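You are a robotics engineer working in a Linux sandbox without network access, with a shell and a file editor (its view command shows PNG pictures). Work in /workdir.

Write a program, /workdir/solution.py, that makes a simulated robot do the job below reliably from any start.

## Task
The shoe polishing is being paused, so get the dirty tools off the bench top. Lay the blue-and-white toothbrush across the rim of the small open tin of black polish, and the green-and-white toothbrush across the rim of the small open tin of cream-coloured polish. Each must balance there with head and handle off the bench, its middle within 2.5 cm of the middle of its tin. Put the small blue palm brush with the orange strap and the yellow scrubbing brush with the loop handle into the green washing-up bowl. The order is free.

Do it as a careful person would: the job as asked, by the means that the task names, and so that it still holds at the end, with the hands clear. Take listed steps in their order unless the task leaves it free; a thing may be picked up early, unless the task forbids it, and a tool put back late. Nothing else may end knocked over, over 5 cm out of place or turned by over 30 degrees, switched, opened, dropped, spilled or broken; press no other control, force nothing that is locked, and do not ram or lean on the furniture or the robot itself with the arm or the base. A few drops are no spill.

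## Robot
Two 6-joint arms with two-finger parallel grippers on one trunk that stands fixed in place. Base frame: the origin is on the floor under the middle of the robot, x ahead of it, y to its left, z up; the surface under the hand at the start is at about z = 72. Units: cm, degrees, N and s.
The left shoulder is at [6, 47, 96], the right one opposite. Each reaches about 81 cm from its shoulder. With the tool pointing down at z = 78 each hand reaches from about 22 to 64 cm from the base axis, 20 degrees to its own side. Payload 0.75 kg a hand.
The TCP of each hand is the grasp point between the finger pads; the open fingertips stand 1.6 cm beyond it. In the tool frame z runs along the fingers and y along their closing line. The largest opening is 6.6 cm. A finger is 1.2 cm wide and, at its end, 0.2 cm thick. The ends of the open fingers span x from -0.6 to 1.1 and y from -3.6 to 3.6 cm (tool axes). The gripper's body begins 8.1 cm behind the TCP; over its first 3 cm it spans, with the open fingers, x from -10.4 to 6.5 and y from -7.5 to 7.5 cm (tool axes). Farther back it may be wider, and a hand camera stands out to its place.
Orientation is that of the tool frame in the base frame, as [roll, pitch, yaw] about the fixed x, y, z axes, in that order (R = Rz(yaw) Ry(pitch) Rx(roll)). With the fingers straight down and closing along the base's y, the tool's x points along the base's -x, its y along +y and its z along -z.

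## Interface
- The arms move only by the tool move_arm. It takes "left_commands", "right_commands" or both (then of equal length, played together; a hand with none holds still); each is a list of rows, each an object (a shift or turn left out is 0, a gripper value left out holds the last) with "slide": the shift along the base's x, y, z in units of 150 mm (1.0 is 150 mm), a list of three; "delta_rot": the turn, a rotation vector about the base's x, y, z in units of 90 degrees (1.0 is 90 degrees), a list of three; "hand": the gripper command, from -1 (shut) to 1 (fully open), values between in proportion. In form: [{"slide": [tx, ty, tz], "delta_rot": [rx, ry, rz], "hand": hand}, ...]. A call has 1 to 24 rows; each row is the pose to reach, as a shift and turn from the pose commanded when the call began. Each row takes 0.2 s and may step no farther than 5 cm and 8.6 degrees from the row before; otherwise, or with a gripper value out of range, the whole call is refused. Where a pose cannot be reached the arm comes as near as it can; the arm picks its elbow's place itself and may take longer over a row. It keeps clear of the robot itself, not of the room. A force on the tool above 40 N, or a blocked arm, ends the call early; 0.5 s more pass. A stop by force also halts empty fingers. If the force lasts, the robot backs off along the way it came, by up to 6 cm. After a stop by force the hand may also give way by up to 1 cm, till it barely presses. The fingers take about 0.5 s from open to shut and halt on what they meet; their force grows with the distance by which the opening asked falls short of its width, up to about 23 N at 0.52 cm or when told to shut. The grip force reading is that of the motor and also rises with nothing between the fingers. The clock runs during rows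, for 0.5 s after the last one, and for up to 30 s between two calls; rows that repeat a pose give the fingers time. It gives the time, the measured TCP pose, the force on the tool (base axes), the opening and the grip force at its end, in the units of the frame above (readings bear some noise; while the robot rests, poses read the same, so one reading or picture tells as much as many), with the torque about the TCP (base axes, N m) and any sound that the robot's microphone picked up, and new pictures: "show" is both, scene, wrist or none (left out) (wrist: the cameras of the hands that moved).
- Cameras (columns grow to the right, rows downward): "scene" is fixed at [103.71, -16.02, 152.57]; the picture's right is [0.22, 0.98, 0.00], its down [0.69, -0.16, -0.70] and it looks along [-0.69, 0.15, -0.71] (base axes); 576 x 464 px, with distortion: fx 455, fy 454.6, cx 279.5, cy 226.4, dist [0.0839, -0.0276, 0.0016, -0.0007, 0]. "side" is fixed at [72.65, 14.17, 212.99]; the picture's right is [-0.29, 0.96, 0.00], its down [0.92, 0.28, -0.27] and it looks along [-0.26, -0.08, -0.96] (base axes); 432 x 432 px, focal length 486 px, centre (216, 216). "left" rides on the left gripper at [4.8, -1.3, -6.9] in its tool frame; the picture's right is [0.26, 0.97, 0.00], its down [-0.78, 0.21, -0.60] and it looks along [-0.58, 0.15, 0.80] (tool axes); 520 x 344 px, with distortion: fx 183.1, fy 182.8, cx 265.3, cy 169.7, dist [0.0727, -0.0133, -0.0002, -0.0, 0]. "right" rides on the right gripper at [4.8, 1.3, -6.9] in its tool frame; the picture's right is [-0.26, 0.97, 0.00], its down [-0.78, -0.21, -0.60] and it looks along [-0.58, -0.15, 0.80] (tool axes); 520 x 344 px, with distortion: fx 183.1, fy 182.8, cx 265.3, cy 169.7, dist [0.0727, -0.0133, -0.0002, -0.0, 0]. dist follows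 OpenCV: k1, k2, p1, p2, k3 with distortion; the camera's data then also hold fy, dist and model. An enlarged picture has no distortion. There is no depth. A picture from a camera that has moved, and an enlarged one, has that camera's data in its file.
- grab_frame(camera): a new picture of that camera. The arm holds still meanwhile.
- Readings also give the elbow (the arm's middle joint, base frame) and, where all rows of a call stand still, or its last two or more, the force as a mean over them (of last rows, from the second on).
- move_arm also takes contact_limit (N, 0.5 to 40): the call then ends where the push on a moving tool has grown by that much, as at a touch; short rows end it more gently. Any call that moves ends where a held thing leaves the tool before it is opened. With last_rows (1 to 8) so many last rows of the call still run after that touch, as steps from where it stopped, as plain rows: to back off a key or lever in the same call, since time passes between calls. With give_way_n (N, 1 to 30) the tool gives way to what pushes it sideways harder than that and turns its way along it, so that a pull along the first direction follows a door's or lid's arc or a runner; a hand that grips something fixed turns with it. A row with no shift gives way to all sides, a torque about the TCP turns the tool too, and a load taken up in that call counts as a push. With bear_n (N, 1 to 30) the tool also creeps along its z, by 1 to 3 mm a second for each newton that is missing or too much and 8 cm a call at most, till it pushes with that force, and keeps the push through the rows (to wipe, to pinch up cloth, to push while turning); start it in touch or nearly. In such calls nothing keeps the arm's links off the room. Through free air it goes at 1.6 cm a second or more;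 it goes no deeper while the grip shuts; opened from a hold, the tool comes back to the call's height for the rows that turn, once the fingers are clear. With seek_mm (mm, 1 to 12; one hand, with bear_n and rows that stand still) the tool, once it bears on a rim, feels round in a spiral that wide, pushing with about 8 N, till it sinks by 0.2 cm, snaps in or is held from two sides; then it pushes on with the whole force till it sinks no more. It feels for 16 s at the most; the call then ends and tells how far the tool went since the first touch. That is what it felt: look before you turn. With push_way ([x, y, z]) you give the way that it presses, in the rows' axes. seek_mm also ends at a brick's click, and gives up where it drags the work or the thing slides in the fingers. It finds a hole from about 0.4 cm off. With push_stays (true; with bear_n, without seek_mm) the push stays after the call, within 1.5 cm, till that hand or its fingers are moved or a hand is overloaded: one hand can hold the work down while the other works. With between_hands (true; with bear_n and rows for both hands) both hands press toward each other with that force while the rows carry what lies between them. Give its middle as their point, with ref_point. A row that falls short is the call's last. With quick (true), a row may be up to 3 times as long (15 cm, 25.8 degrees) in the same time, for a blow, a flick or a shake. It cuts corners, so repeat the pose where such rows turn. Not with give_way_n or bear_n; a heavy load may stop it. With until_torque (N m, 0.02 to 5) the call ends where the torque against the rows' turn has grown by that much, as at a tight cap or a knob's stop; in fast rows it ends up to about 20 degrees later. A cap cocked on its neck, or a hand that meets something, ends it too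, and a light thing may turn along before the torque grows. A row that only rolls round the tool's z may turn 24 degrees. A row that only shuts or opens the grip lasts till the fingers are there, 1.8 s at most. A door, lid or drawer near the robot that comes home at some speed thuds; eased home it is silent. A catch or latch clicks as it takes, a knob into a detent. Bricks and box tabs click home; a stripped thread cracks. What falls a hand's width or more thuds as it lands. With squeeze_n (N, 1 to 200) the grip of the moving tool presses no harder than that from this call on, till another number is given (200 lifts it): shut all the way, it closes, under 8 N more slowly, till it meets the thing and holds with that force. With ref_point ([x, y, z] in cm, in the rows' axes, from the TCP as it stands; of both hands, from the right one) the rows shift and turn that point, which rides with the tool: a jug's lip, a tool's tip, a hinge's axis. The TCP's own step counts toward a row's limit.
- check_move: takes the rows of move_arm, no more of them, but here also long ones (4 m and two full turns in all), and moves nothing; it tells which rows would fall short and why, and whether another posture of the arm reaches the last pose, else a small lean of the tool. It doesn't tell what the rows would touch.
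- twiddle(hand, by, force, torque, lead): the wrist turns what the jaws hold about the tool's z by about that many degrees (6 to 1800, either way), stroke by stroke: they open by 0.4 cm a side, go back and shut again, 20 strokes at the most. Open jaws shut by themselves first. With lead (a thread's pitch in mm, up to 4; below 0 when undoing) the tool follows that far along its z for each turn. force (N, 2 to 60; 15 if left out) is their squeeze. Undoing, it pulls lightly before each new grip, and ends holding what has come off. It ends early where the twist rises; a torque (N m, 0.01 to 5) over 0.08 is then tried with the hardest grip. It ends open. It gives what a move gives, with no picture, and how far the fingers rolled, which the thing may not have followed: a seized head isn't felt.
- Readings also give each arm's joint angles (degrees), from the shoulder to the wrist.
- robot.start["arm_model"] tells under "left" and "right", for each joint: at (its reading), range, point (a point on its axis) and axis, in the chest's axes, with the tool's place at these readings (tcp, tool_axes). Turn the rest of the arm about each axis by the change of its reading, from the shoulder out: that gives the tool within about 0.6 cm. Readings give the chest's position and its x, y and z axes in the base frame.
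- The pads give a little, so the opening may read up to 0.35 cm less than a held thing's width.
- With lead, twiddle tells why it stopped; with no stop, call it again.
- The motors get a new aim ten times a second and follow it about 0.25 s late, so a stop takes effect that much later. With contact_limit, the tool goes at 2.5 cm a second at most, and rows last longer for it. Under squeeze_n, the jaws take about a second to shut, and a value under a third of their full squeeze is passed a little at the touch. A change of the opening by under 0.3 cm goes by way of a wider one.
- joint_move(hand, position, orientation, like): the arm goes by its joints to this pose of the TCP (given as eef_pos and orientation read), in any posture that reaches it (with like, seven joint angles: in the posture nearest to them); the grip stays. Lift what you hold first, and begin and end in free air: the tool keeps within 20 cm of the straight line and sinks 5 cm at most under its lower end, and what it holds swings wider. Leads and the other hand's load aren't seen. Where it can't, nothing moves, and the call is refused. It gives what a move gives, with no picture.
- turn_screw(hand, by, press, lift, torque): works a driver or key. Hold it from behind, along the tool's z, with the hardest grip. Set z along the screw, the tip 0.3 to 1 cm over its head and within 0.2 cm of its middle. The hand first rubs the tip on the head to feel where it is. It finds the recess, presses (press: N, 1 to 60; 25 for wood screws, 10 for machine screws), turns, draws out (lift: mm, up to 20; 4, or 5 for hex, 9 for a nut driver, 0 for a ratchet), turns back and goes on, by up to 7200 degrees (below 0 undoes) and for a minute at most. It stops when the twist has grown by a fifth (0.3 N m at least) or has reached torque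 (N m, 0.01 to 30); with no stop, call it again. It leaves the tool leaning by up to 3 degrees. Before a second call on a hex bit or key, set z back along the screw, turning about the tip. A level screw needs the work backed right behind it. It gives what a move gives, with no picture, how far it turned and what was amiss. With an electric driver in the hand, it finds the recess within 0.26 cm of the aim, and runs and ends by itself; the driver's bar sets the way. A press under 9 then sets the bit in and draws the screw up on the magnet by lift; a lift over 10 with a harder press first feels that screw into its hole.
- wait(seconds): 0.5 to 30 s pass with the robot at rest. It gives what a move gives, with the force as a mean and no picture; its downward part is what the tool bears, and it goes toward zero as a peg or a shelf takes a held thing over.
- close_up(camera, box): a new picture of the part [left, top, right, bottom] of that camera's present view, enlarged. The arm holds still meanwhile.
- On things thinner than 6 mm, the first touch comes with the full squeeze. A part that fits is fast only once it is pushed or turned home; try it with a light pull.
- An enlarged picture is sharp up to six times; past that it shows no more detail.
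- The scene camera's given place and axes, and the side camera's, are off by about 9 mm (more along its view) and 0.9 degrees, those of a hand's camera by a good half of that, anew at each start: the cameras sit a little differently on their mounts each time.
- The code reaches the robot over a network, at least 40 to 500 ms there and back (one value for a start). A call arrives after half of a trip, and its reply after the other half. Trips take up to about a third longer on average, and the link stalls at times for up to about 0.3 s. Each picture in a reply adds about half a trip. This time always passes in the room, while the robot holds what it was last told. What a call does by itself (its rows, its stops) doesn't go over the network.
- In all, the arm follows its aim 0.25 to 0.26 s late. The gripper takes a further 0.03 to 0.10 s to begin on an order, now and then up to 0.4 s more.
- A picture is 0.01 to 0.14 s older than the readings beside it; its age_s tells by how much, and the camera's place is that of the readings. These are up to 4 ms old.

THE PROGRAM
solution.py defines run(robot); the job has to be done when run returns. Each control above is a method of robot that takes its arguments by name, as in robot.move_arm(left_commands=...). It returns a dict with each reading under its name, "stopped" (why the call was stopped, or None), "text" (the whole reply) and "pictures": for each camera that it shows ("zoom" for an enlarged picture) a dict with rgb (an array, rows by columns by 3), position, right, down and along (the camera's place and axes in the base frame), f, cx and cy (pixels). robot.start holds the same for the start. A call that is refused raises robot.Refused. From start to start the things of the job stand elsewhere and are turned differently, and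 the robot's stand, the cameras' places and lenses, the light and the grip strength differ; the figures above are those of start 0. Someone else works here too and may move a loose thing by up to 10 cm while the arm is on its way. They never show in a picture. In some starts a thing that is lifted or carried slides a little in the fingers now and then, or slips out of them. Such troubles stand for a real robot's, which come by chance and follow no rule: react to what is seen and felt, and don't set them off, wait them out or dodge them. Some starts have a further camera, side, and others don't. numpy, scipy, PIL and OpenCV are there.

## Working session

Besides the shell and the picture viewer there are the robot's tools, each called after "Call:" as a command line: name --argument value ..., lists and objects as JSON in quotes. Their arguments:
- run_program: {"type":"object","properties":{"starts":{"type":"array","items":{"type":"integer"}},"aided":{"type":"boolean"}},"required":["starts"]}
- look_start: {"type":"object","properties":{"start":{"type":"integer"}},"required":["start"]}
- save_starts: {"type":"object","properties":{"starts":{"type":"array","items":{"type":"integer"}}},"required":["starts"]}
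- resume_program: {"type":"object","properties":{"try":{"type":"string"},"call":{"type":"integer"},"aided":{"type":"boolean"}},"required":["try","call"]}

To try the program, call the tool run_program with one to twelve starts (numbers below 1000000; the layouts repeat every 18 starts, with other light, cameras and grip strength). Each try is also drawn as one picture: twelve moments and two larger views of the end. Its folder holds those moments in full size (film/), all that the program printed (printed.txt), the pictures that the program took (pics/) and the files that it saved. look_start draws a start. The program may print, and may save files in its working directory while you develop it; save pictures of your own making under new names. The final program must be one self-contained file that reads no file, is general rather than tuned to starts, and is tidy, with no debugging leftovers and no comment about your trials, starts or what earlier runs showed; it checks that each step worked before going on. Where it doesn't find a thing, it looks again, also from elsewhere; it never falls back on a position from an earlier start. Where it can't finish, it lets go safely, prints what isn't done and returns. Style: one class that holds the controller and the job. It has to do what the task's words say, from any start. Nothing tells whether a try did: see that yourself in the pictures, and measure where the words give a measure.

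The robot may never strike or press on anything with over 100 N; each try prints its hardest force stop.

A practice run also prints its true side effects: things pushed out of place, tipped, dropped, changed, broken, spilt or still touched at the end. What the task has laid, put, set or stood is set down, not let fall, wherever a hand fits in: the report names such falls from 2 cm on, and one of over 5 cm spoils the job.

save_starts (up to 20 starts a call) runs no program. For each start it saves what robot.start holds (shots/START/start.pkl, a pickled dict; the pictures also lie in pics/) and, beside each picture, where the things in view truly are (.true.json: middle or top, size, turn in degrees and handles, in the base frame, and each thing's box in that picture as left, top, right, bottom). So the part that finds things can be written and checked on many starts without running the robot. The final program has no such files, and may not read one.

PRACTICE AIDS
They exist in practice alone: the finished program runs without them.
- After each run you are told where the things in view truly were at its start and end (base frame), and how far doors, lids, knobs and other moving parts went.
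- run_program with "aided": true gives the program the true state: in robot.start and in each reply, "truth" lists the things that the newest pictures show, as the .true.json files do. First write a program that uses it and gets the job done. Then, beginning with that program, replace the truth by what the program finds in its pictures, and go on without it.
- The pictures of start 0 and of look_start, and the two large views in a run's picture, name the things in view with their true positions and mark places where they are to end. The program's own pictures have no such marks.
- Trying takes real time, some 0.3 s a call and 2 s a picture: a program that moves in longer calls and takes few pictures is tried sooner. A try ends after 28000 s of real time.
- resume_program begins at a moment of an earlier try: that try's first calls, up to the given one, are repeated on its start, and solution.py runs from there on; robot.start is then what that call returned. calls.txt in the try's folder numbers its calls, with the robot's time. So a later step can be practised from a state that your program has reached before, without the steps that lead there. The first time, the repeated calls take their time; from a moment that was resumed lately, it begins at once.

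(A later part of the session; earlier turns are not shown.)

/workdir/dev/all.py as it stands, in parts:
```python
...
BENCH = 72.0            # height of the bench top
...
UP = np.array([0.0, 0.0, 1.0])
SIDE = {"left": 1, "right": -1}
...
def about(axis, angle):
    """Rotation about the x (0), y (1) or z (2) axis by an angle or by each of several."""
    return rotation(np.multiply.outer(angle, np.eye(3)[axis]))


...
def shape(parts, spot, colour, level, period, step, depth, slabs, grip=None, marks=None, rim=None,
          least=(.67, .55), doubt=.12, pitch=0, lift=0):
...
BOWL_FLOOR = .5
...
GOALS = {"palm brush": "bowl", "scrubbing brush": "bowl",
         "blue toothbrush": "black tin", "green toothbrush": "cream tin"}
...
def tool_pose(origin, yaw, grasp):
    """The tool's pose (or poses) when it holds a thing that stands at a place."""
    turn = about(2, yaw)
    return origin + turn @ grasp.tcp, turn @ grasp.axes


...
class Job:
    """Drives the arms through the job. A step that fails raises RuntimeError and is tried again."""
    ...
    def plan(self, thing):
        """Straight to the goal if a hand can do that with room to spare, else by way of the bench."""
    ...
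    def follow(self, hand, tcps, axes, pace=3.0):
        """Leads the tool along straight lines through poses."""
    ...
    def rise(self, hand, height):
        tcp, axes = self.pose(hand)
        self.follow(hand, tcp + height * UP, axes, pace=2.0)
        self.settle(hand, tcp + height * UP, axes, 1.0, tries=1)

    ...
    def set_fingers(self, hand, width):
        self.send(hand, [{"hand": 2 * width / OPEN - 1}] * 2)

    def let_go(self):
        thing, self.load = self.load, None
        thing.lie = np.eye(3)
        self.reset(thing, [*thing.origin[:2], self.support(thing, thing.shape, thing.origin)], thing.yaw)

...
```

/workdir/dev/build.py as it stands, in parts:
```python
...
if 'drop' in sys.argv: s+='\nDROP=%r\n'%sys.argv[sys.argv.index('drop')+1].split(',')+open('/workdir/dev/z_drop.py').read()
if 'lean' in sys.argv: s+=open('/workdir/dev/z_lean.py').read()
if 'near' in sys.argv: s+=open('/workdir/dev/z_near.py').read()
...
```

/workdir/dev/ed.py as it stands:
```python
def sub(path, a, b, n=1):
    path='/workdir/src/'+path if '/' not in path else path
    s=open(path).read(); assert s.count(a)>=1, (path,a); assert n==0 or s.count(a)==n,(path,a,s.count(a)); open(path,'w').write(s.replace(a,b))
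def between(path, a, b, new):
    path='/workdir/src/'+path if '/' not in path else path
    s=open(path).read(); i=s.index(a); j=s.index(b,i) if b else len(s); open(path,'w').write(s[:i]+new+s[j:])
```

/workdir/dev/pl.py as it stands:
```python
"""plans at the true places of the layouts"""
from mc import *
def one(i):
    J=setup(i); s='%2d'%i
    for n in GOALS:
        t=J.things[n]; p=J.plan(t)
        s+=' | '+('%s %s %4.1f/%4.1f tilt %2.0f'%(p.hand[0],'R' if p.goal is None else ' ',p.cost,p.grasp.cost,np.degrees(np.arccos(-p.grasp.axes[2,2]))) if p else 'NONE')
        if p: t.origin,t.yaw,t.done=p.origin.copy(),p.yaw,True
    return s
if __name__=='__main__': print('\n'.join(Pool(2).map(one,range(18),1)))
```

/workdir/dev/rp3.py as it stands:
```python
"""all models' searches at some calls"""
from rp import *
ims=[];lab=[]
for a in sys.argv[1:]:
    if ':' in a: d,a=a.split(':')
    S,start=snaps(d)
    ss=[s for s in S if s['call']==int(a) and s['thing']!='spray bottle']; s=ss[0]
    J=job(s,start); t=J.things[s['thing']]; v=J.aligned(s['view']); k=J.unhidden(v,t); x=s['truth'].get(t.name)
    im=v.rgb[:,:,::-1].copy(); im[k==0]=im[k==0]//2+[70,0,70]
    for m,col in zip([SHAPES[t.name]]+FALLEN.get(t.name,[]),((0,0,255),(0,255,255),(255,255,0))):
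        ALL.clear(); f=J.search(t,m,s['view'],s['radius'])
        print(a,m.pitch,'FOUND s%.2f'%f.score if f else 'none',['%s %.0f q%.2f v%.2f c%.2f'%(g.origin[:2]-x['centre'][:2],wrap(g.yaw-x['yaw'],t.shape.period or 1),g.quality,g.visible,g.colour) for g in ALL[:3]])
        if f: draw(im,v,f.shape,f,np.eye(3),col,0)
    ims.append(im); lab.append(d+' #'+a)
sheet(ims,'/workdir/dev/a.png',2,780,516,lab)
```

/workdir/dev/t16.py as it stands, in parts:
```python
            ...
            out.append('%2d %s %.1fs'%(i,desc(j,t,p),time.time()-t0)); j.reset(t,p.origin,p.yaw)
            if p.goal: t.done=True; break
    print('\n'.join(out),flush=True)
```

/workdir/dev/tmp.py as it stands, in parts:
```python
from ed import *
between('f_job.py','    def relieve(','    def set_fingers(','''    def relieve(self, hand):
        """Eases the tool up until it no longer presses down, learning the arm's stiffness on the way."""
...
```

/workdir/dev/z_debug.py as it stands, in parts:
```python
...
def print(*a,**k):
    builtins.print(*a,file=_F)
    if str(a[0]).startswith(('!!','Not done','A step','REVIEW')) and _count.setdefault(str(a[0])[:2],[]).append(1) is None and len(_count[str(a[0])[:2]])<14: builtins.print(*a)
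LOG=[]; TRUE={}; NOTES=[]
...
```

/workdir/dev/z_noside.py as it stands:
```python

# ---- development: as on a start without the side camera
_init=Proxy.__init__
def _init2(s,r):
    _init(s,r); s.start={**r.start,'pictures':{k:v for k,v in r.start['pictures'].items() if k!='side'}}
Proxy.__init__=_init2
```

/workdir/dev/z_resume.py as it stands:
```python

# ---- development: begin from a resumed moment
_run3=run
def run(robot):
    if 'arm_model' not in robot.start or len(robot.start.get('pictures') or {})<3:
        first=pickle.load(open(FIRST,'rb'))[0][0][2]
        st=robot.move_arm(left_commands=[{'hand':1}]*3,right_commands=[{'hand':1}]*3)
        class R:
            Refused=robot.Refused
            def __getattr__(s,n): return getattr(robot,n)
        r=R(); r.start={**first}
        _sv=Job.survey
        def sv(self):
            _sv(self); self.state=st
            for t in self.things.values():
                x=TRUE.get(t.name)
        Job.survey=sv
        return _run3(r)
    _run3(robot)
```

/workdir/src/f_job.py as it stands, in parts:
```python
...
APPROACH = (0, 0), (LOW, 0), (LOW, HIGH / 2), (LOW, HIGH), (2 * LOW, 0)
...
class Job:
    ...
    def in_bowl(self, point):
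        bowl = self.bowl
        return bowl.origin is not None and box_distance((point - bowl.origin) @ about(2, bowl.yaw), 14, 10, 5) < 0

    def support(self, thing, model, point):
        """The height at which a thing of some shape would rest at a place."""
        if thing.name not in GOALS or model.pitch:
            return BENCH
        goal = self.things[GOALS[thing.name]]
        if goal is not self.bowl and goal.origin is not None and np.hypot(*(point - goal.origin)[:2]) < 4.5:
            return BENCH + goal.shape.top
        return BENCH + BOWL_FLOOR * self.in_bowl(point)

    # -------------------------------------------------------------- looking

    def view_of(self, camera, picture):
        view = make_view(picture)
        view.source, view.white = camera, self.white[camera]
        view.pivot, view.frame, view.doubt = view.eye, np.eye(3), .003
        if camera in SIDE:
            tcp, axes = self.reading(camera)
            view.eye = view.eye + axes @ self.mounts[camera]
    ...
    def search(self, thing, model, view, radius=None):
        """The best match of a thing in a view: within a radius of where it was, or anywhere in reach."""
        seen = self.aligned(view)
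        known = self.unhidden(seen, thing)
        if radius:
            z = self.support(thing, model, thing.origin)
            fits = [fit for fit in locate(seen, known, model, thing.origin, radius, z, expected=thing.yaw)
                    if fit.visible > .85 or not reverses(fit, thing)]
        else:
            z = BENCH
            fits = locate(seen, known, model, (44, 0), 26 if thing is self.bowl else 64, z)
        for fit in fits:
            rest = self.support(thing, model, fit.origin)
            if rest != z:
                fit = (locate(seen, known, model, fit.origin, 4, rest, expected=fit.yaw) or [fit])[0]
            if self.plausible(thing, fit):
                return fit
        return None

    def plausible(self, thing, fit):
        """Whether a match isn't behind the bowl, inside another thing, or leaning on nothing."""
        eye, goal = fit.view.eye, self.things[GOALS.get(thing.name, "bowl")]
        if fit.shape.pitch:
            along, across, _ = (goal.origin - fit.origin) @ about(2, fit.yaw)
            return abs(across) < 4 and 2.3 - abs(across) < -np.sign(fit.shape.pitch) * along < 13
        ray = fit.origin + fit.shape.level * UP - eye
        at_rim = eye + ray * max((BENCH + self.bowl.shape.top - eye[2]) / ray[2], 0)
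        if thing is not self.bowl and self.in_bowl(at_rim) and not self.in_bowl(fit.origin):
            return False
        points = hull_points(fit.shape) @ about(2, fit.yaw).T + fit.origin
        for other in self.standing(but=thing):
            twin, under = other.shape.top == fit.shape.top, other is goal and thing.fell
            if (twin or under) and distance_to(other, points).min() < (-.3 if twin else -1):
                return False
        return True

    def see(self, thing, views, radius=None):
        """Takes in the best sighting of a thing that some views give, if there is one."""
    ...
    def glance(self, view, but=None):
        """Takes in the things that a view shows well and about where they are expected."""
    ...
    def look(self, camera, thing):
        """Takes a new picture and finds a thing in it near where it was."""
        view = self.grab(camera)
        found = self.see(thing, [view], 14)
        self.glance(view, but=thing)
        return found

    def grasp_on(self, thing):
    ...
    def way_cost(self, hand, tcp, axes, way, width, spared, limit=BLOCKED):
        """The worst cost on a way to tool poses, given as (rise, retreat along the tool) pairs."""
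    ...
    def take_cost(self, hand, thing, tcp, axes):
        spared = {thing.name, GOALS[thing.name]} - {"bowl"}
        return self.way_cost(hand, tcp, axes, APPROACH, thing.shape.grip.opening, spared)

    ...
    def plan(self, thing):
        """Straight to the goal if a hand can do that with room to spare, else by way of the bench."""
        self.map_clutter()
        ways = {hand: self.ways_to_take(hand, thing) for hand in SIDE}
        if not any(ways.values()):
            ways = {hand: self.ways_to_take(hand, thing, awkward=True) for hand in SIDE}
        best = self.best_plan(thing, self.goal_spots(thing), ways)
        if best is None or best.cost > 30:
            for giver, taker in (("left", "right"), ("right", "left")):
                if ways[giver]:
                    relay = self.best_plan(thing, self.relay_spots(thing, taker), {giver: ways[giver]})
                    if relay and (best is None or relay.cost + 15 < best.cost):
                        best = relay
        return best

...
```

View /workdir/dev/a.png

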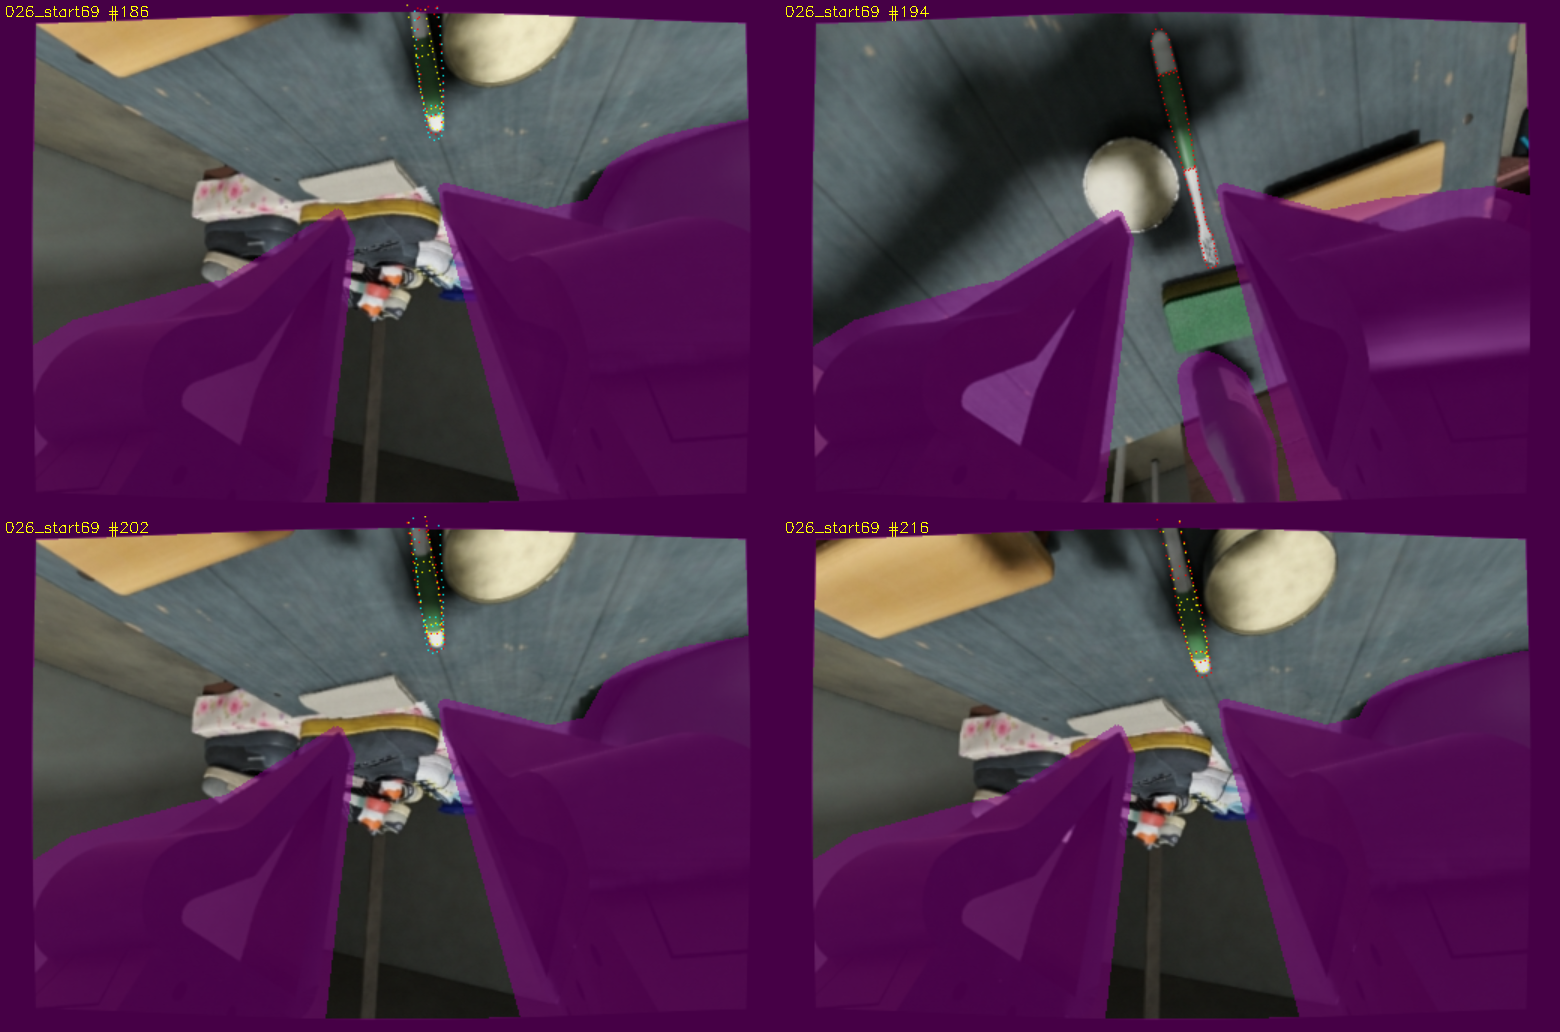

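```bash
cd /workdir/dev && export OMP_NUM_THREADS=1 && sed -n 38,56p ../runs/026_start70/dbg.txt | cut -c1-150; cat > e1.py <<'E'
from ed import *
between('f_job.py','    def support(self','    # -------------------------------------------------------------- looking','''    def support(self, thing, model, point, ray=-UP):
        """The height at which a thing of some shape would rest, if it is seen at a place along a ray."""
        if thing.name not in GOALS or model.pitch:
            return BENCH
        goal = self.things[GOALS[thing.name]]
        if goal is not self.bowl and goal.origin is not None:
            rim = goal.origin + goal.shape.top * UP
            if np.linalg.norm(point + ray * (rim[2] - point[2]) / ray[2] - rim) < 3.6:
                return rim[2]
        return BENCH + BOWL_FLOOR * self.in_bowl(point)

''')
sub('f_job.py','rest = self.support(thing, model, fit.origin)\n','rest = self.support(thing, model, fit.origin, fit.origin - seen.eye)\n')
sub('f_job.py','return abs(across) < 4 and','return abs(across) < 3.6 and')
sub('f_job.py','''        found = self.see(thing, [view], 14)
        self.glance(view, but=thing)
        return found
''','''        self.glance(view, but=thing)
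        return self.see(thing, [view], 14)
''')
sub('f_job.py','''        spared = {thing.name, GOALS[thing.name]} - {"bowl"}
''','''        on_tin = thing.origin[2] + thing.shape.lift > BENCH + 1
        spared = {thing.name} | {GOALS[thing.name] if on_tin else None} - {"bowl"}
''')
sub('f_job.py','''        if not any(ways.values()):
''','''        if all(way.cost > 10 for hand in SIDE for way in ways[hand]):
''')
E
python3 e1.py; grep -n "def between" -A8 ed.py; sed -n '/def support/,/def view_of/p' ../src/f_job.py
```

```text
      #26 t55.3 l n3 d[ 0.1  -0.   -0.35] ->[32.22, 6.42, 75.53] F[3.2, -3.5, 4.2] w4.59 
      #27 t56.6 l n3 d[ 0.04  0.09 -0.35] ->[32.19, 6.46, 75.05] F[3.5, -5.2, 4.2] w4.59 
      #28 t58.0 l n3 d[ 0.07  0.05 -0.35] ->[32.04, 6.71, 74.58] F[-10.5, 14.3, 4.2] w4.59 
      #29 t59.4 l n3 d[ 0.22 -0.21 -0.2 ] ->[32.17, 6.54, 74.56] F[-13.5, 17.2, 8.8] w4.59 
      #30 t60.7 l n3 d[0.   0.   0.36] ->[32.18, 6.53, 74.57] F[-10.9, 12.8, 4.0] w4.59 
      #31 t62.1 l n3 d[0.   0.   0.53] ->[32.1, 6.65, 74.61] F[-6.5, 7.2, -0.2] w4.59 
      #32 t63.4 l n3 d[0.   0.   0.28] ->[32.06, 6.7, 74.64] F[-3.6, 3.7, -2.5] w4.59 
  #32 touch -0.22226221766264587
      #33 t65.2 l n2 d[0 0 0] ->[31.91, 6.58, 74.77] F[-6.6, 7.1, 1.1] w6.59 
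      #34 t66.9 l n5 d[0. 0. 5.] ->[31.82, 6.96, 78.6] F[2.3, -3.8, -8.1] w6.59 
      #35 t68.3 l n3 d[ 0.09 -0.38  1.17] ->[32.07, 6.73, 79.68] F[-1.5, 2.3, -7.6] w6.59 
  #36 seen left palm brush [32.27  7.17 72.5 ] -62 q0.94 v1.00 c0.92  err [0.37 0.37] -2 tilt 0 z [72.4, 75.3] [ 0.12 -2.53 -0.37  0.08 -0.04  0.  ]
== #36 palm brush done t 68.3 cpu 13
PLAN scrubbing brush right bowl cost 2.5 take 2.3 [-0.85 -0.06  7.15] [-0.14 -0.17 -0.98] [34.69 -2.43 72.5 ] 223
      #37 t71.7 l n9 d[ 0.  0. 12.] ->[32.38, 6.25, 91.69] F[-0.6, 1.5, -8.5] w6.59 
      #38 t76.3 l n19 d[ 0.55 38.79 14.31] ->[33.07, 44.43, 107.56] F[0.4, -1.0, -9.6] w6.59 
      #39 t77.4 r n2 d[0 0 0] ->[32.95, -45.14, 106.18] F[1.2, 0.0, -1.0] w6.59 
      #40 t80.4 r n11 d[ -0.6   19.39 -14.24] ->[32.39, -26.0, 92.52] F[1.6, 0.1, 7.0] w6.59 
  #41 seen right scrubbing brush [ 32.11 -23.97  72.  ] 200 q0.92 v0.75 c1.00  err [-0.09 -0.1 ] -0 tilt 0 z [72.0, 80.4] [ 2.04  1.25  0.22 -0.07 -0.
4:def between(path, a, b, new):
5-    path='/workdir/src/'+path if '/' not in path else path
6-    s=open(path).read(); i=s.index(a); j=s.index(b,i) if b else len(s); open(path,'w').write(s[:i]+new+s[j:])
    def support(self, thing, model, point, ray=-UP):
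        """The height at which a thing of some shape would rest, if it is seen at a place along a ray."""
        if thing.name not in GOALS or model.pitch:
            return BENCH
        goal = self.things[GOALS[thing.name]]
        if goal is not self.bowl and goal.origin is not None:
            rim = goal.origin + goal.shape.top * UP
            if np.linalg.norm(point + ray * (rim[2] - point[2]) / ray[2] - rim) < 3.6:
                return rim[2]
        return BENCH + BOWL_FLOOR * self.in_bowl(point)

    # -------------------------------------------------------------- looking

    def view_of(self, camera, picture):
```

```bash
cd /workdir/dev && export OMP_NUM_THREADS=1 && cat z_lean.py z_drop.py; cat > e1.py <<'E'
from ed import *
between('f_job.py','        on_tin = thing.origin','        return self.way_cost(hand, tcp, axes, APPROACH','''        goal = GOALS[thing.name]
        on_tin = goal != "bowl" and thing.origin[2] + thing.shape.lift > BENCH + 1
        spared = (thing.name, goal) if on_tin else (thing.name,)
''')
E
python3 e1.py; python3 rp3.py 026_start69:186 194 202 216 | cut -c1-60;  python3 pl.py > pl_after2.txt; diff pl_after.txt pl_after2.txt
```

```text
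# ---- development: lay toothbrushes off the middle once, and force awkward grasps
_sd=Job.set_down; _off={}
def _rng(self):
    if not hasattr(self,'rng'): self.rng=np.random.default_rng(int(abs(sum(self.robot.start['left_eef_pos'])+sum(self.robot.start['pictures']['scene']['position']))*1000))
    return self.rng
def _sd2(self,plan):
    t=self.load
    if 'tooth' in t.name and t.name not in _off:
        _off[t.name]=1; d=_rng(self).choice([-1,1])*_rng(self).uniform(4,9); a=_rng(self).uniform(-2,2)
        plan.origin=plan.origin+about(2,plan.yaw)@[d,a,0]; print('!! OFF',t.name,'%.1f %.1f'%(d,a),'#%d'%len(LOG))
        tcp,axes=tool_pose(plan.origin,plan.yaw,self.grasp)
        self.follow(self.hand,tcp+4*UP,axes); self.follow(self.hand,tcp+.8*UP,axes)
        self.let_go(); self.set_fingers(self.hand,3.8); self.rise(self.hand,5); return
    return _sd(self,plan)
Job.set_down=_sd2
_g=grasps; _wt=Job.ways_to_take
def _wt2(self,hand,thing,awkward=False):
    global grasps
    return _wt(self,hand,thing,awkward)
    if thing.name not in _off: _off[thing.name]=_rng(self).integers(4)
    kind=_off[thing.name]
    def g(model,awkward):
        out=[]
        for w,(flip,lean,roll,skew,shift) in zip(_g(model,True),grid([0,180],span(56,8),span(20,10),span(20,10),span(1,1))):
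            if [abs(skew)==20 and abs(lean)>=48, abs(roll)==20 and abs(lean)>=32, abs(shift)==1 and abs(skew)==10 and abs(roll)==10 and abs(lean)>=32,abs(roll)==20 and abs(skew)==20][kind]: w.cost=w.cost*.3; out.append(w)
        return out
    grasps=g
    try: r=_wt(self,hand,thing,True)
    finally: grasps=_g
    return r
Job.ways_to_take=_wt2
_pk=Job.pick
def _pk2(self,t,p):
    if 'tooth' not in t.name: print('!! KIND',t.name,_off.get(t.name))
    return _pk(self,t,p)
Job.pick=_pk2

# ---- development: let go of things during the carry
_send=Job.send; _drop={}
def _send2(self,hand,rows):
    if not hasattr(self,'rng'): self.rng=np.random.default_rng(int(abs(sum(self.robot.start['left_eef_pos'])+sum(self.robot.start['pictures']['scene']['position']))*1000))
    t=self.load
    if t and hand==self.hand and len(rows)>7 and t.origin[2]>BENCH+(10 if t.shape.top>2 else 0)*0 and 'slide' in rows[0] and t.name in DROP and t.name not in _drop and t.origin[2]>BENCH+2.5 and self.rng.random()<(1 if t.shape.top>2 else 1):
        _drop[t.name]=1; i=int(self.rng.integers(len(rows)-5,len(rows)-2))
        rows=[dict(r,delta_rot=(about(2,t.yaw)[:,0]*min(k,i)*4.5/90).tolist()) for k,r in enumerate(rows[:i+1])]; rows+=[dict(rows[-1]),dict(rows[-1])]; rows[i]['hand']=min(2*(self.width(hand)+1.6)/OPEN-1,1); rows+= [dict(rows[-1]),dict(rows[-1],hand=-1),dict(rows[-1]),dict(rows[-1]),dict(rows[-1])][:24-len(rows)]
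        print('!! DROP',t.name,'#%d'%len(LOG))
    return _send(self,hand,rows)
Job.send=_send2
186 0 FOUND s0.37 ['[-1.    1.38] 4 q0.87 v0.59 c1.00', '[-0
186 -11 FOUND s0.36 ['[ 0.5  -0.69] -5 q0.12 v0.59 c0.00', '
186 11 FOUND s0.11 ['[0.56 0.51] 1 q0.11 v0.63 c0.00', '[-1.
194 0 FOUND s0.47 ['[-0.37  0.34] 2 q0.73 v0.96 c0.96', '[-0
194 -11 none ['[-0.31  1.06] 1 q0.64 v0.96 c0.91', '[-0.4  -
194 11 none ['[-0.4  -0.05] 4 q0.80 v0.98 c0.98', '[0.19 6.6
202 0 FOUND s0.37 ['[-1.03  1.27] 5 q0.86 v0.60 c1.00', '[-1
202 -11 FOUND s0.37 ['[ 0.47 -0.47] -5 q0.11 v0.61 c0.00', '
202 11 FOUND s0.10 ['[ 0.53 -0.14] 2 q0.08 v0.61 c0.00', '[-
216 0 FOUND s0.39 ['[-1.18  1.13] 4 q0.86 v0.69 c1.00', '[-1
216 -11 FOUND s0.38 ['[ 0.41 -0.07] -2 q0.17 v0.74 c0.00', '
216 11 none ['[ 0.32 -0.85] 3 q0.15 v0.67 c0.00', '[-1.28  5
2c2
<  1 | l    1.8/ 0.0 tilt  0 | r    2.1/ 0.1 tilt  8 | l    0.0/ 0.0 tilt  0 | r    0.5/ 0.4 tilt 16
---
>  1 | l    1.8/ 0.0 tilt  0 | r    2.1/ 0.1 tilt  8 | l    0.2/ 0.2 tilt  0 | r    0.5/ 0.4 tilt 16
```

```bash
cd /workdir && cat > dev/z_lean.py <<'E'

# ---- development: lay toothbrushes off the middle, or beside the tin, once
_sd=Job.set_down; _off={}
def _rng(self):
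    if not hasattr(self,'rng'): self.rng=np.random.default_rng(int(abs(sum(self.robot.start['left_eef_pos'])+sum(self.robot.start['pictures']['scene']['position']))*1000))
    return self.rng
def _sd2(self,plan):
    t=self.load; r=_rng(self)
    if 'tooth' in t.name and t.name not in _off and plan.goal:
        _off[t.name]=1
        if BESIDE: d=r.uniform(-3,3); a=r.choice([-1,1])*r.uniform(3.2,5.6)
        else: d=r.choice([-1,1])*r.uniform(2,9); a=r.uniform(-3,3)
        plan.origin=plan.origin+about(2,plan.yaw)@[d,a,0]; print('!! OFF',t.name,'%.1f %.1f'%(d,a),'#%d'%len(LOG))
        tcp,axes=tool_pose(plan.origin,plan.yaw,self.grasp)
        self.follow(self.hand,tcp+4*UP,axes); self.follow(self.hand,tcp+.8*UP,axes)
        self.let_go(); self.set_fingers(self.hand,3.8); self.rise(self.hand,5); return
    return _sd(self,plan)
Job.set_down=_sd2
for _n in ('palm brush','scrubbing brush'): pass
_pa=Job.put_away
def _pa2(self,t):
    if 'tooth' in t.name: return _pa(self,t)
    t.done=True
Job.put_away=_pa2
E
sed -i "s|^if 'lean' in sys.argv: s+=|if 'lean' in sys.argv: s+='\\\\nBESIDE=%r\\\\n'%('beside' in sys.argv)+|" dev/build.py && cat dev/build.py && sed -i 's/^    t.done=True$/    t.done=True; t.origin=None/' dev/z_lean.py && python3 - <<'E'
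import re
p='/workdir/dev/z_lean.py'; s=open(p).read()
s=s[:s.index("for _n in ('palm")]+'''del GOALS['palm brush'], GOALS['scrubbing brush']
'''
open(p,'w').write(s)
E
python3 dev/build.py debug lean beside
```

```text
import sys
s=''.join(open(f'/workdir/src/{n}.py').read() for n in ('a_head','b_geom','c_models','d_vision','e_plan','f_job'))
if 'debug' in sys.argv: s+=open('/workdir/dev/z_debug.py').read()
if 'drop' in sys.argv: s+='\nDROP=%r\n'%sys.argv[sys.argv.index('drop')+1].split(',')+open('/workdir/dev/z_drop.py').read()
if 'lean' in sys.argv: s+='\nBESIDE=%r\n'%('beside' in sys.argv)+open('/workdir/dev/z_lean.py').read()
if 'near' in sys.argv: s+=open('/workdir/dev/z_near.py').read()
if 'noside' in sys.argv: s+=open('/workdir/dev/z_noside.py').read()
open('/workdir/solution.py','w').write(s); compile(s,'s','exec'); print(s.count('\n'),'lines')
if 'resume' in sys.argv:
    s+='\nFIRST=%r\n'%sys.argv[sys.argv.index('resume')+1]+open('/workdir/dev/z_resume.py').read(); open('/workdir/solution.py','w').write(s)
1554 lines
```

Call:
run_program --starts '[0,1,2,3,4,5,6,7]' --aided true

```text
start 0: the program ran to its end; ended at 611 s after 383 calls; force stops 0; side effects: none; picture: runs/027_start0/film.png
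truly, at the start (base frame, cm): toothbrush middle [41.6, 25.9, 72.8], turned -90.0 degrees; tin of black polish middle [48.0, 38.3, 73.0], turned 102.0 degrees; toothbrush middle [42.9, -40.1, 72.8], turned -90.0 degrees; tin of clear polish middle [54.3, -29.2, 73.0], turned -44.0 degrees; blue palm brush middle [34.0, 40.1, 73.4], turned -28.0 degrees; washing up bowl middle [38.8, -3.0, 79.5], turned 175.0 degrees; scrubbing brush middle [32.7, -33.6, 76.2], turned -47.0 degrees
truly, at the end (base frame, cm): toothbrush middle [47.6, 37.2, 74.5], turned -60.0 degrees; tin of black polish middle [47.0, 37.6, 73.0], turned 103.0 degrees; toothbrush middle [53.5, -29.5, 74.8], turned -129.0 degrees; tin of clear polish middle [54.4, -29.3, 73.0], turned -44.0 degrees; blue palm brush middle [34.0, 40.1, 73.4], turned -28.0 degrees; washing up bowl middle [39.5, -2.1, 79.5], turned 179.0 degrees; scrubbing brush middle [32.7, -33.6, 76.2], turned -47.0 degrees; shoe cleaner spray trigger middle [56.0, -48.1, 90.0], turned to -0.0 degrees (shut 0.0, open 20.0); shoe cleaner spray middle [57.0, -51.0, 83.2], turned -70.0 degrees; sponge middle [60.0, -40.0, 73.6]
truly, parts that move: shoe cleaner spray trigger turns from 0 (shut) to 20 (open) degrees: -0 at the start, -0 to -0 on the way, -0 at the end
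!! #9 pick  the blue toothbrush has moved
!! OFF blue toothbrush -1.3 5.2 #36
!! #41 place lost blue toothbrush
!! OFF green toothbrush -2.6 -5.1 #105
!! #105 send slipped green toothbrush
!! #126 pick  the fingers missed the green toothbrush
!! #148 pick  the fingers missed the green toothbrush
!! #164 pick  the fingers met something over the green toothbrush
!! #183 pick  the fingers missed the green toothbrush
!! #197 pick  the fingers met something over the green toothbrush
!! #217 pick  the fingers missed the green toothbrush
!! #231 pick  the fingers met something over the green toothbrush
REVIEW ['green toothbrush']
!! #250 pick  the fingers met something over the green toothbrush
REVIEW []

start 1: the program ran to its end; ended at 245 s after 144 calls; force stops 0; side effects: none; picture: runs/027_start1/film.png
truly, at the start (base frame, cm): toothbrush middle [42.2, 37.9, 72.8], turned -90.0 degrees; tin of black polish middle [50.3, 39.6, 73.0], turned 113.0 degrees; toothbrush middle [37.5, -31.5, 72.8], turned -90.0 degrees; tin of clear polish middle [50.1, -22.8, 73.0], turned 165.0 degrees; blue palm brush middle [30.2, 32.8, 73.4], turned 24.0 degrees; washing up bowl middle [40.0, 0.0, 79.5], turned -90.0 degrees; scrubbing brush middle [29.0, -38.4, 76.2], turned -72.0 degrees
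truly, at the end (base frame, cm): toothbrush middle [50.2, 39.0, 74.8], turned -59.0 degrees; tin of black polish middle [49.7, 39.5, 73.0], turned 116.0 degrees; toothbrush middle [49.9, -23.8, 74.8], turned -102.0 degrees; tin of clear polish middle [49.6, -22.8, 73.0], turned 165.0 degrees; blue palm brush middle [30.2, 32.8, 73.4], turned 24.0 degrees; washing up bowl middle [40.0, 0.0, 79.5], turned -90.0 degrees; scrubbing brush middle [33.2, -46.5, 76.2], turned -72.0 degrees; shoe cleaner spray trigger middle [55.9, -48.1, 90.0], turned to -0.0 degrees (shut 0.0, open 20.0); shoe cleaner spray middle [57.0, -51.0, 83.2], turned -70.0 degrees; sponge middle [60.0, -40.0, 73.6]
truly, parts that move: shoe cleaner spray trigger turns from 0 (shut) to 20 (open) degrees: -0 at the start, -0 to -0 on the way, -0 at the end
!! OFF blue toothbrush -1.8 5.1 #25
!! #30 place lost blue toothbrush
!! OFF green toothbrush -2.4 4.3 #88
!! #93 place lost green toothbrush
REVIEW []

start 2: the program ran to its end; ended at 221 s after 156 calls; force stops 0; side effects: none; picture: runs/027_start2/film.png
truly, at the start (base frame, cm): toothbrush middle [48.2, 28.6, 72.8], turned -90.0 degrees; tin of black polish middle [58.8, 21.6, 73.0], turned 86.0 degrees; toothbrush middle [51.5, -40.2, 72.8], turned -90.0 degrees; tin of clear polish middle [65.9, -26.3, 73.0], turned 106.0 degrees; blue palm brush middle [31.4, 27.0, 73.4], turned -176.0 degrees; washing up bowl middle [37.5, -6.1, 79.5], turned -92.0 degrees; scrubbing brush middle [34.7, -47.8, 76.2], turned -91.0 degrees
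truly, at the end (base frame, cm): toothbrush middle [58.8, 20.8, 74.8], turned -62.0 degrees; tin of black polish middle [59.2, 21.4, 73.0], turned 86.0 degrees; toothbrush middle [66.1, -25.8, 74.8], turned 12.0 degrees; tin of clear polish middle [65.9, -26.2, 73.0], turned 107.0 degrees; blue palm brush middle [31.4, 27.0, 73.4], turned -176.0 degrees; washing up bowl middle [37.5, -6.1, 79.5], turned -92.0 degrees; scrubbing brush middle [34.7, -47.8, 76.2], turned -91.0 degrees; shoe cleaner spray trigger middle [61.0, -53.1, 90.0], turned to -0.0 degrees (shut 0.0, open 20.0); shoe cleaner spray middle [62.0, -56.0, 83.2], turned -70.0 degrees
truly, parts that move: shoe cleaner spray trigger turns from 0 (shut) to 20 (open) degrees: -0 at the start, -0 to -0 on the way, -0 at the end
!! OFF blue toothbrush 2.3 -4.3 #28
!! #33 place lost blue toothbrush
!! OFF green toothbrush -0.5 -4.8 #105
!! #110 place lost green toothbrush
REVIEW []

start 3: the program ran to its end; ended at 204 s after 146 calls; force stops 0; side effects: none; picture: runs/027_start3/film.png
truly, at the start (base frame, cm): toothbrush middle [41.9, 26.2, 72.8], turned -90.0 degrees; tin of black polish middle [52.9, 28.1, 73.0], turned 63.0 degrees; toothbrush middle [50.9, -38.1, 72.8], turned -90.0 degrees; tin of clear polish middle [68.1, -30.5, 73.0], turned -8.0 degrees; blue palm brush middle [33.0, 22.4, 73.4], turned 64.0 degrees; washing up bowl middle [45.0, -12.6, 79.5], turned 3.0 degrees; scrubbing brush middle [33.2, -44.3, 76.2], turned 100.0 degrees; shoe cleaner spray trigger middle [61.0, -53.1, 90.0], turned to -0.0 degrees (shut 0.0, open 20.0)
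truly, at the end (base frame, cm): toothbrush middle [52.9, 27.6, 74.8], turned -79.0 degrees; tin of black polish middle [53.2, 28.2, 73.0], turned 64.0 degrees; toothbrush middle [67.5, -31.5, 74.8], turned -131.0 degrees; tin of clear polish middle [68.1, -30.5, 73.0], turned -7.0 degrees; blue palm brush middle [33.0, 22.4, 73.4], turned 64.0 degrees; washing up bowl middle [45.0, -12.6, 79.5], turned 3.0 degrees; scrubbing brush middle [33.2, -44.3, 76.2], turned 100.0 degrees; shoe cleaner spray trigger middle [61.0, -53.1, 90.0], turned to -0.0 degrees (shut 0.0, open 20.0); shoe cleaner spray middle [62.0, -56.0, 83.2], turned -70.0 degrees
truly, parts that move: shoe cleaner spray trigger turns from 0 (shut) to 20 (open) degrees: -0 at the start, -0 to -0 on the way, -0 at the end
!! OFF blue toothbrush 1.5 -5.1 #25
!! #30 place lost blue toothbrush
!! OFF green toothbrush 1.5 4.4 #92
!! #97 place lost green toothbrush
REVIEW []

start 4: the program ran to its end; ended at 284 s after 192 calls; force stops 0; side effects: none; picture: runs/027_start4/film.png
truly, at the start (base frame, cm): toothbrush middle [42.8, 43.7, 72.8], turned -90.0 degrees; tin of black polish middle [49.8, 36.8, 73.0], turned 68.0 degrees; toothbrush middle [41.5, -26.6, 72.8], turned -90.0 degrees; tin of clear polish middle [52.8, -22.2, 73.0], turned -173.0 degrees; blue palm brush middle [35.1, 29.3, 73.4], turned 136.0 degrees; washing up bowl middle [41.6, 0.8, 79.5], turned -179.0 degrees; scrubbing brush middle [28.2, -22.6, 76.2], turned 133.0 degrees
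truly, at the end (base frame, cm): toothbrush middle [49.4, 36.4, 74.8], turned -110.0 degrees; tin of black polish middle [49.8, 36.8, 73.0], turned 68.0 degrees; toothbrush middle [53.6, -23.6, 74.6], turned -114.0 degrees; tin of clear polish middle [52.8, -23.1, 73.0], turned -170.0 degrees; blue palm brush middle [35.1, 29.3, 73.4], turned 136.0 degrees; washing up bowl middle [41.6, 0.8, 79.5], turned -179.0 degrees; scrubbing brush middle [28.2, -22.6, 76.2], turned 133.0 degrees; shoe cleaner spray trigger middle [56.0, -43.1, 90.0], turned to -0.0 degrees (shut 0.0, open 20.0); shoe cleaner spray middle [57.0, -46.0, 83.2], turned -70.0 degrees; sponge middle [60.0, -35.0, 73.6]
truly, parts that move: shoe cleaner spray trigger turns from 0 (shut) to 20 (open) degrees: -0 at the start, -0 to -0 on the way, -0 at the end
!! OFF blue toothbrush -0.5 -5.5 #24
!! #29 place lost blue toothbrush
!! OFF green toothbrush -0.6 -3.4 #93
!! #98 place lost green toothbrush
!! #118 pick  the fingers missed the green toothbrush
!! #142 pick  the fingers missed the green toothbrush
REVIEW []

start 5: the program ran to its end; ended at 236 s after 162 calls; force stops 0; side effects: none; picture: runs/027_start5/film.png
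truly, at the start (base frame, cm): toothbrush middle [38.7, 36.4, 72.8], turned -90.0 degrees; tin of black polish middle [53.9, 32.6, 73.0], turned 97.0 degrees; toothbrush middle [47.1, -29.5, 72.8], turned -90.0 degrees; tin of clear polish middle [57.9, -24.6, 73.0], turned -96.0 degrees; blue palm brush middle [31.9, 40.2, 73.4], turned -43.0 degrees; washing up bowl middle [41.9, -0.6, 79.5], turned 84.0 degrees; scrubbing brush middle [31.6, -38.5, 76.2], turned 44.0 degrees; shoe cleaner spray trigger middle [55.9, -48.1, 90.0], turned to -0.0 degrees (shut 0.0, open 20.0); bamboo lacing stick middle [62.0, 17.5, 72.2], turned 65.0 degrees
truly, at the end (base frame, cm): toothbrush middle [53.7, 33.3, 74.8], turned 68.0 degrees; tin of black polish middle [53.5, 32.7, 73.0], turned 96.0 degrees; toothbrush middle [58.0, -25.0, 74.8], turned -91.0 degrees; tin of clear polish middle [59.0, -24.5, 73.0], turned -96.0 degrees; blue palm brush middle [31.9, 40.2, 73.4], turned -43.0 degrees; washing up bowl middle [41.9, -0.6, 79.5], turned 84.0 degrees; scrubbing brush middle [31.6, -38.5, 76.2], turned 44.0 degrees; shoe cleaner spray trigger middle [55.9, -48.1, 90.0], turned to -0.0 degrees (shut 0.0, open 20.0); shoe cleaner spray middle [57.0, -51.0, 83.2], turned -70.0 degrees; sponge middle [60.0, -40.0, 73.6]
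truly, parts that move: shoe cleaner spray trigger turns from 0 (shut) to 20 (open) degrees: -0 at the start, -0 to -0 on the way, -0 at the end
!! OFF blue toothbrush -0.7 -5.3 #39
!! #44 place lost blue toothbrush
!! OFF green toothbrush 2.4 -5.3 #108
!! #113 place lost green toothbrush
REVIEW []

start 6: the program ran to its end; ended at 249 s after 168 calls; force stops 0; side effects: none; picture: runs/027_start6/film.png
truly, at the start (base frame, cm): toothbrush middle [40.0, 34.9, 72.8], turned -90.0 degrees; tin of black polish middle [49.7, 24.9, 73.0], turned -149.0 degrees; toothbrush middle [40.7, -40.8, 72.8], turned -90.0 degrees; tin of clear polish middle [65.1, -23.4, 73.0], turned -32.0 degrees; blue palm brush middle [33.7, 32.4, 73.4], turned -55.0 degrees; washing up bowl middle [40.0, 0.0, 79.5], turned -90.0 degrees; scrubbing brush middle [29.2, -28.4, 76.2], turned -151.0 degrees; shoe cleaner spray trigger middle [55.9, -48.1, 90.0], turned to -0.0 degrees (shut 0.0, open 20.0)
truly, at the end (base frame, cm): toothbrush middle [49.4, 24.3, 74.8], turned -71.0 degrees; tin of black polish middle [49.7, 24.9, 73.0], turned -149.0 degrees; toothbrush middle [64.8, -23.4, 74.8], turned 16.0 degrees; tin of clear polish middle [64.5, -23.0, 73.0], turned -38.0 degrees; blue palm brush middle [31.4, 39.8, 73.4], turned -54.0 degrees; washing up bowl middle [39.7, -1.0, 79.5], turned -91.0 degrees; scrubbing brush middle [29.2, -28.4, 76.2], turned -151.0 degrees; shoe cleaner spray trigger middle [55.9, -48.1, 90.0], turned to -0.0 degrees (shut 0.0, open 20.0); shoe cleaner spray middle [57.0, -51.0, 83.2], turned -70.0 degrees; sponge middle [60.0, -40.0, 73.6]
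truly, parts that move: shoe cleaner spray trigger turns from 0 (shut) to 20 (open) degrees: -0 at the start, -0 to -0 on the way, -0 at the end
!! OFF blue toothbrush 2.6 -4.0 #24
!! #29 place lost blue toothbrush
!! #51 send slipped blue toothbrush
!! OFF green toothbrush -2.1 5.1 #114
!! #119 place lost green toothbrush
REVIEW []

start 7: the program ran to its end; ended at 362 s after 202 calls; force stops 0; side effects: none; picture: runs/027_start7/film.png
truly, at the start (base frame, cm): toothbrush middle [41.0, 34.7, 72.8], turned -90.0 degrees; tin of black polish middle [49.0, 32.5, 73.0], turned 2.0 degrees; toothbrush middle [46.8, -28.7, 72.8], turned -90.0 degrees; tin of clear polish middle [60.7, -22.6, 73.0], turned 101.0 degrees; blue palm brush middle [27.3, 35.0, 73.4], turned 147.0 degrees; washing up bowl middle [38.0, 2.0, 79.5], turned 15.0 degrees; scrubbing brush middle [30.4, -43.1, 76.2], turned -22.0 degrees; bamboo lacing stick middle [62.0, 17.5, 72.2], turned 65.0 degrees
truly, at the end (base frame, cm): toothbrush middle [48.3, 32.1, 74.8], turned -110.0 degrees; tin of black polish middle [48.9, 32.5, 73.0], turned 3.0 degrees; toothbrush middle [58.9, -22.3, 74.8], turned -138.0 degrees; tin of clear polish middle [58.9, -22.0, 73.0], turned 103.0 degrees; blue palm brush middle [27.3, 35.0, 73.4], turned 147.0 degrees; washing up bowl middle [38.0, 2.0, 79.5], turned 15.0 degrees; scrubbing brush middle [30.4, -43.1, 76.2], turned -22.0 degrees; shoe cleaner spray trigger middle [55.9, -48.1, 90.0], turned to -0.0 degrees (shut 0.0, open 20.0); shoe cleaner spray middle [57.0, -51.0, 83.2], turned -70.0 degrees; sponge middle [60.0, -40.0, 73.6]
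truly, parts that move: shoe cleaner spray trigger turns from 0 (shut) to 20 (open) degrees: -0 at the start, -0 to -0 on the way, -0 at the end
!! #9 pick  the blue toothbrush has moved
!! OFF blue toothbrush -0.6 -4.2 #32
!! #37 place lost blue toothbrush
!! #94 send slipped green toothbrush
!! #107 pick lost green toothbrush
!! OFF green toothbrush -1.1 4.3 #133
!! #138 place lost green toothbrush
!! #145 pick  the way to the green toothbrush has changed
!! #150 pick  the green toothbrush has moved
!! #156 pick  the green toothbrush has moved
REVIEW []
```

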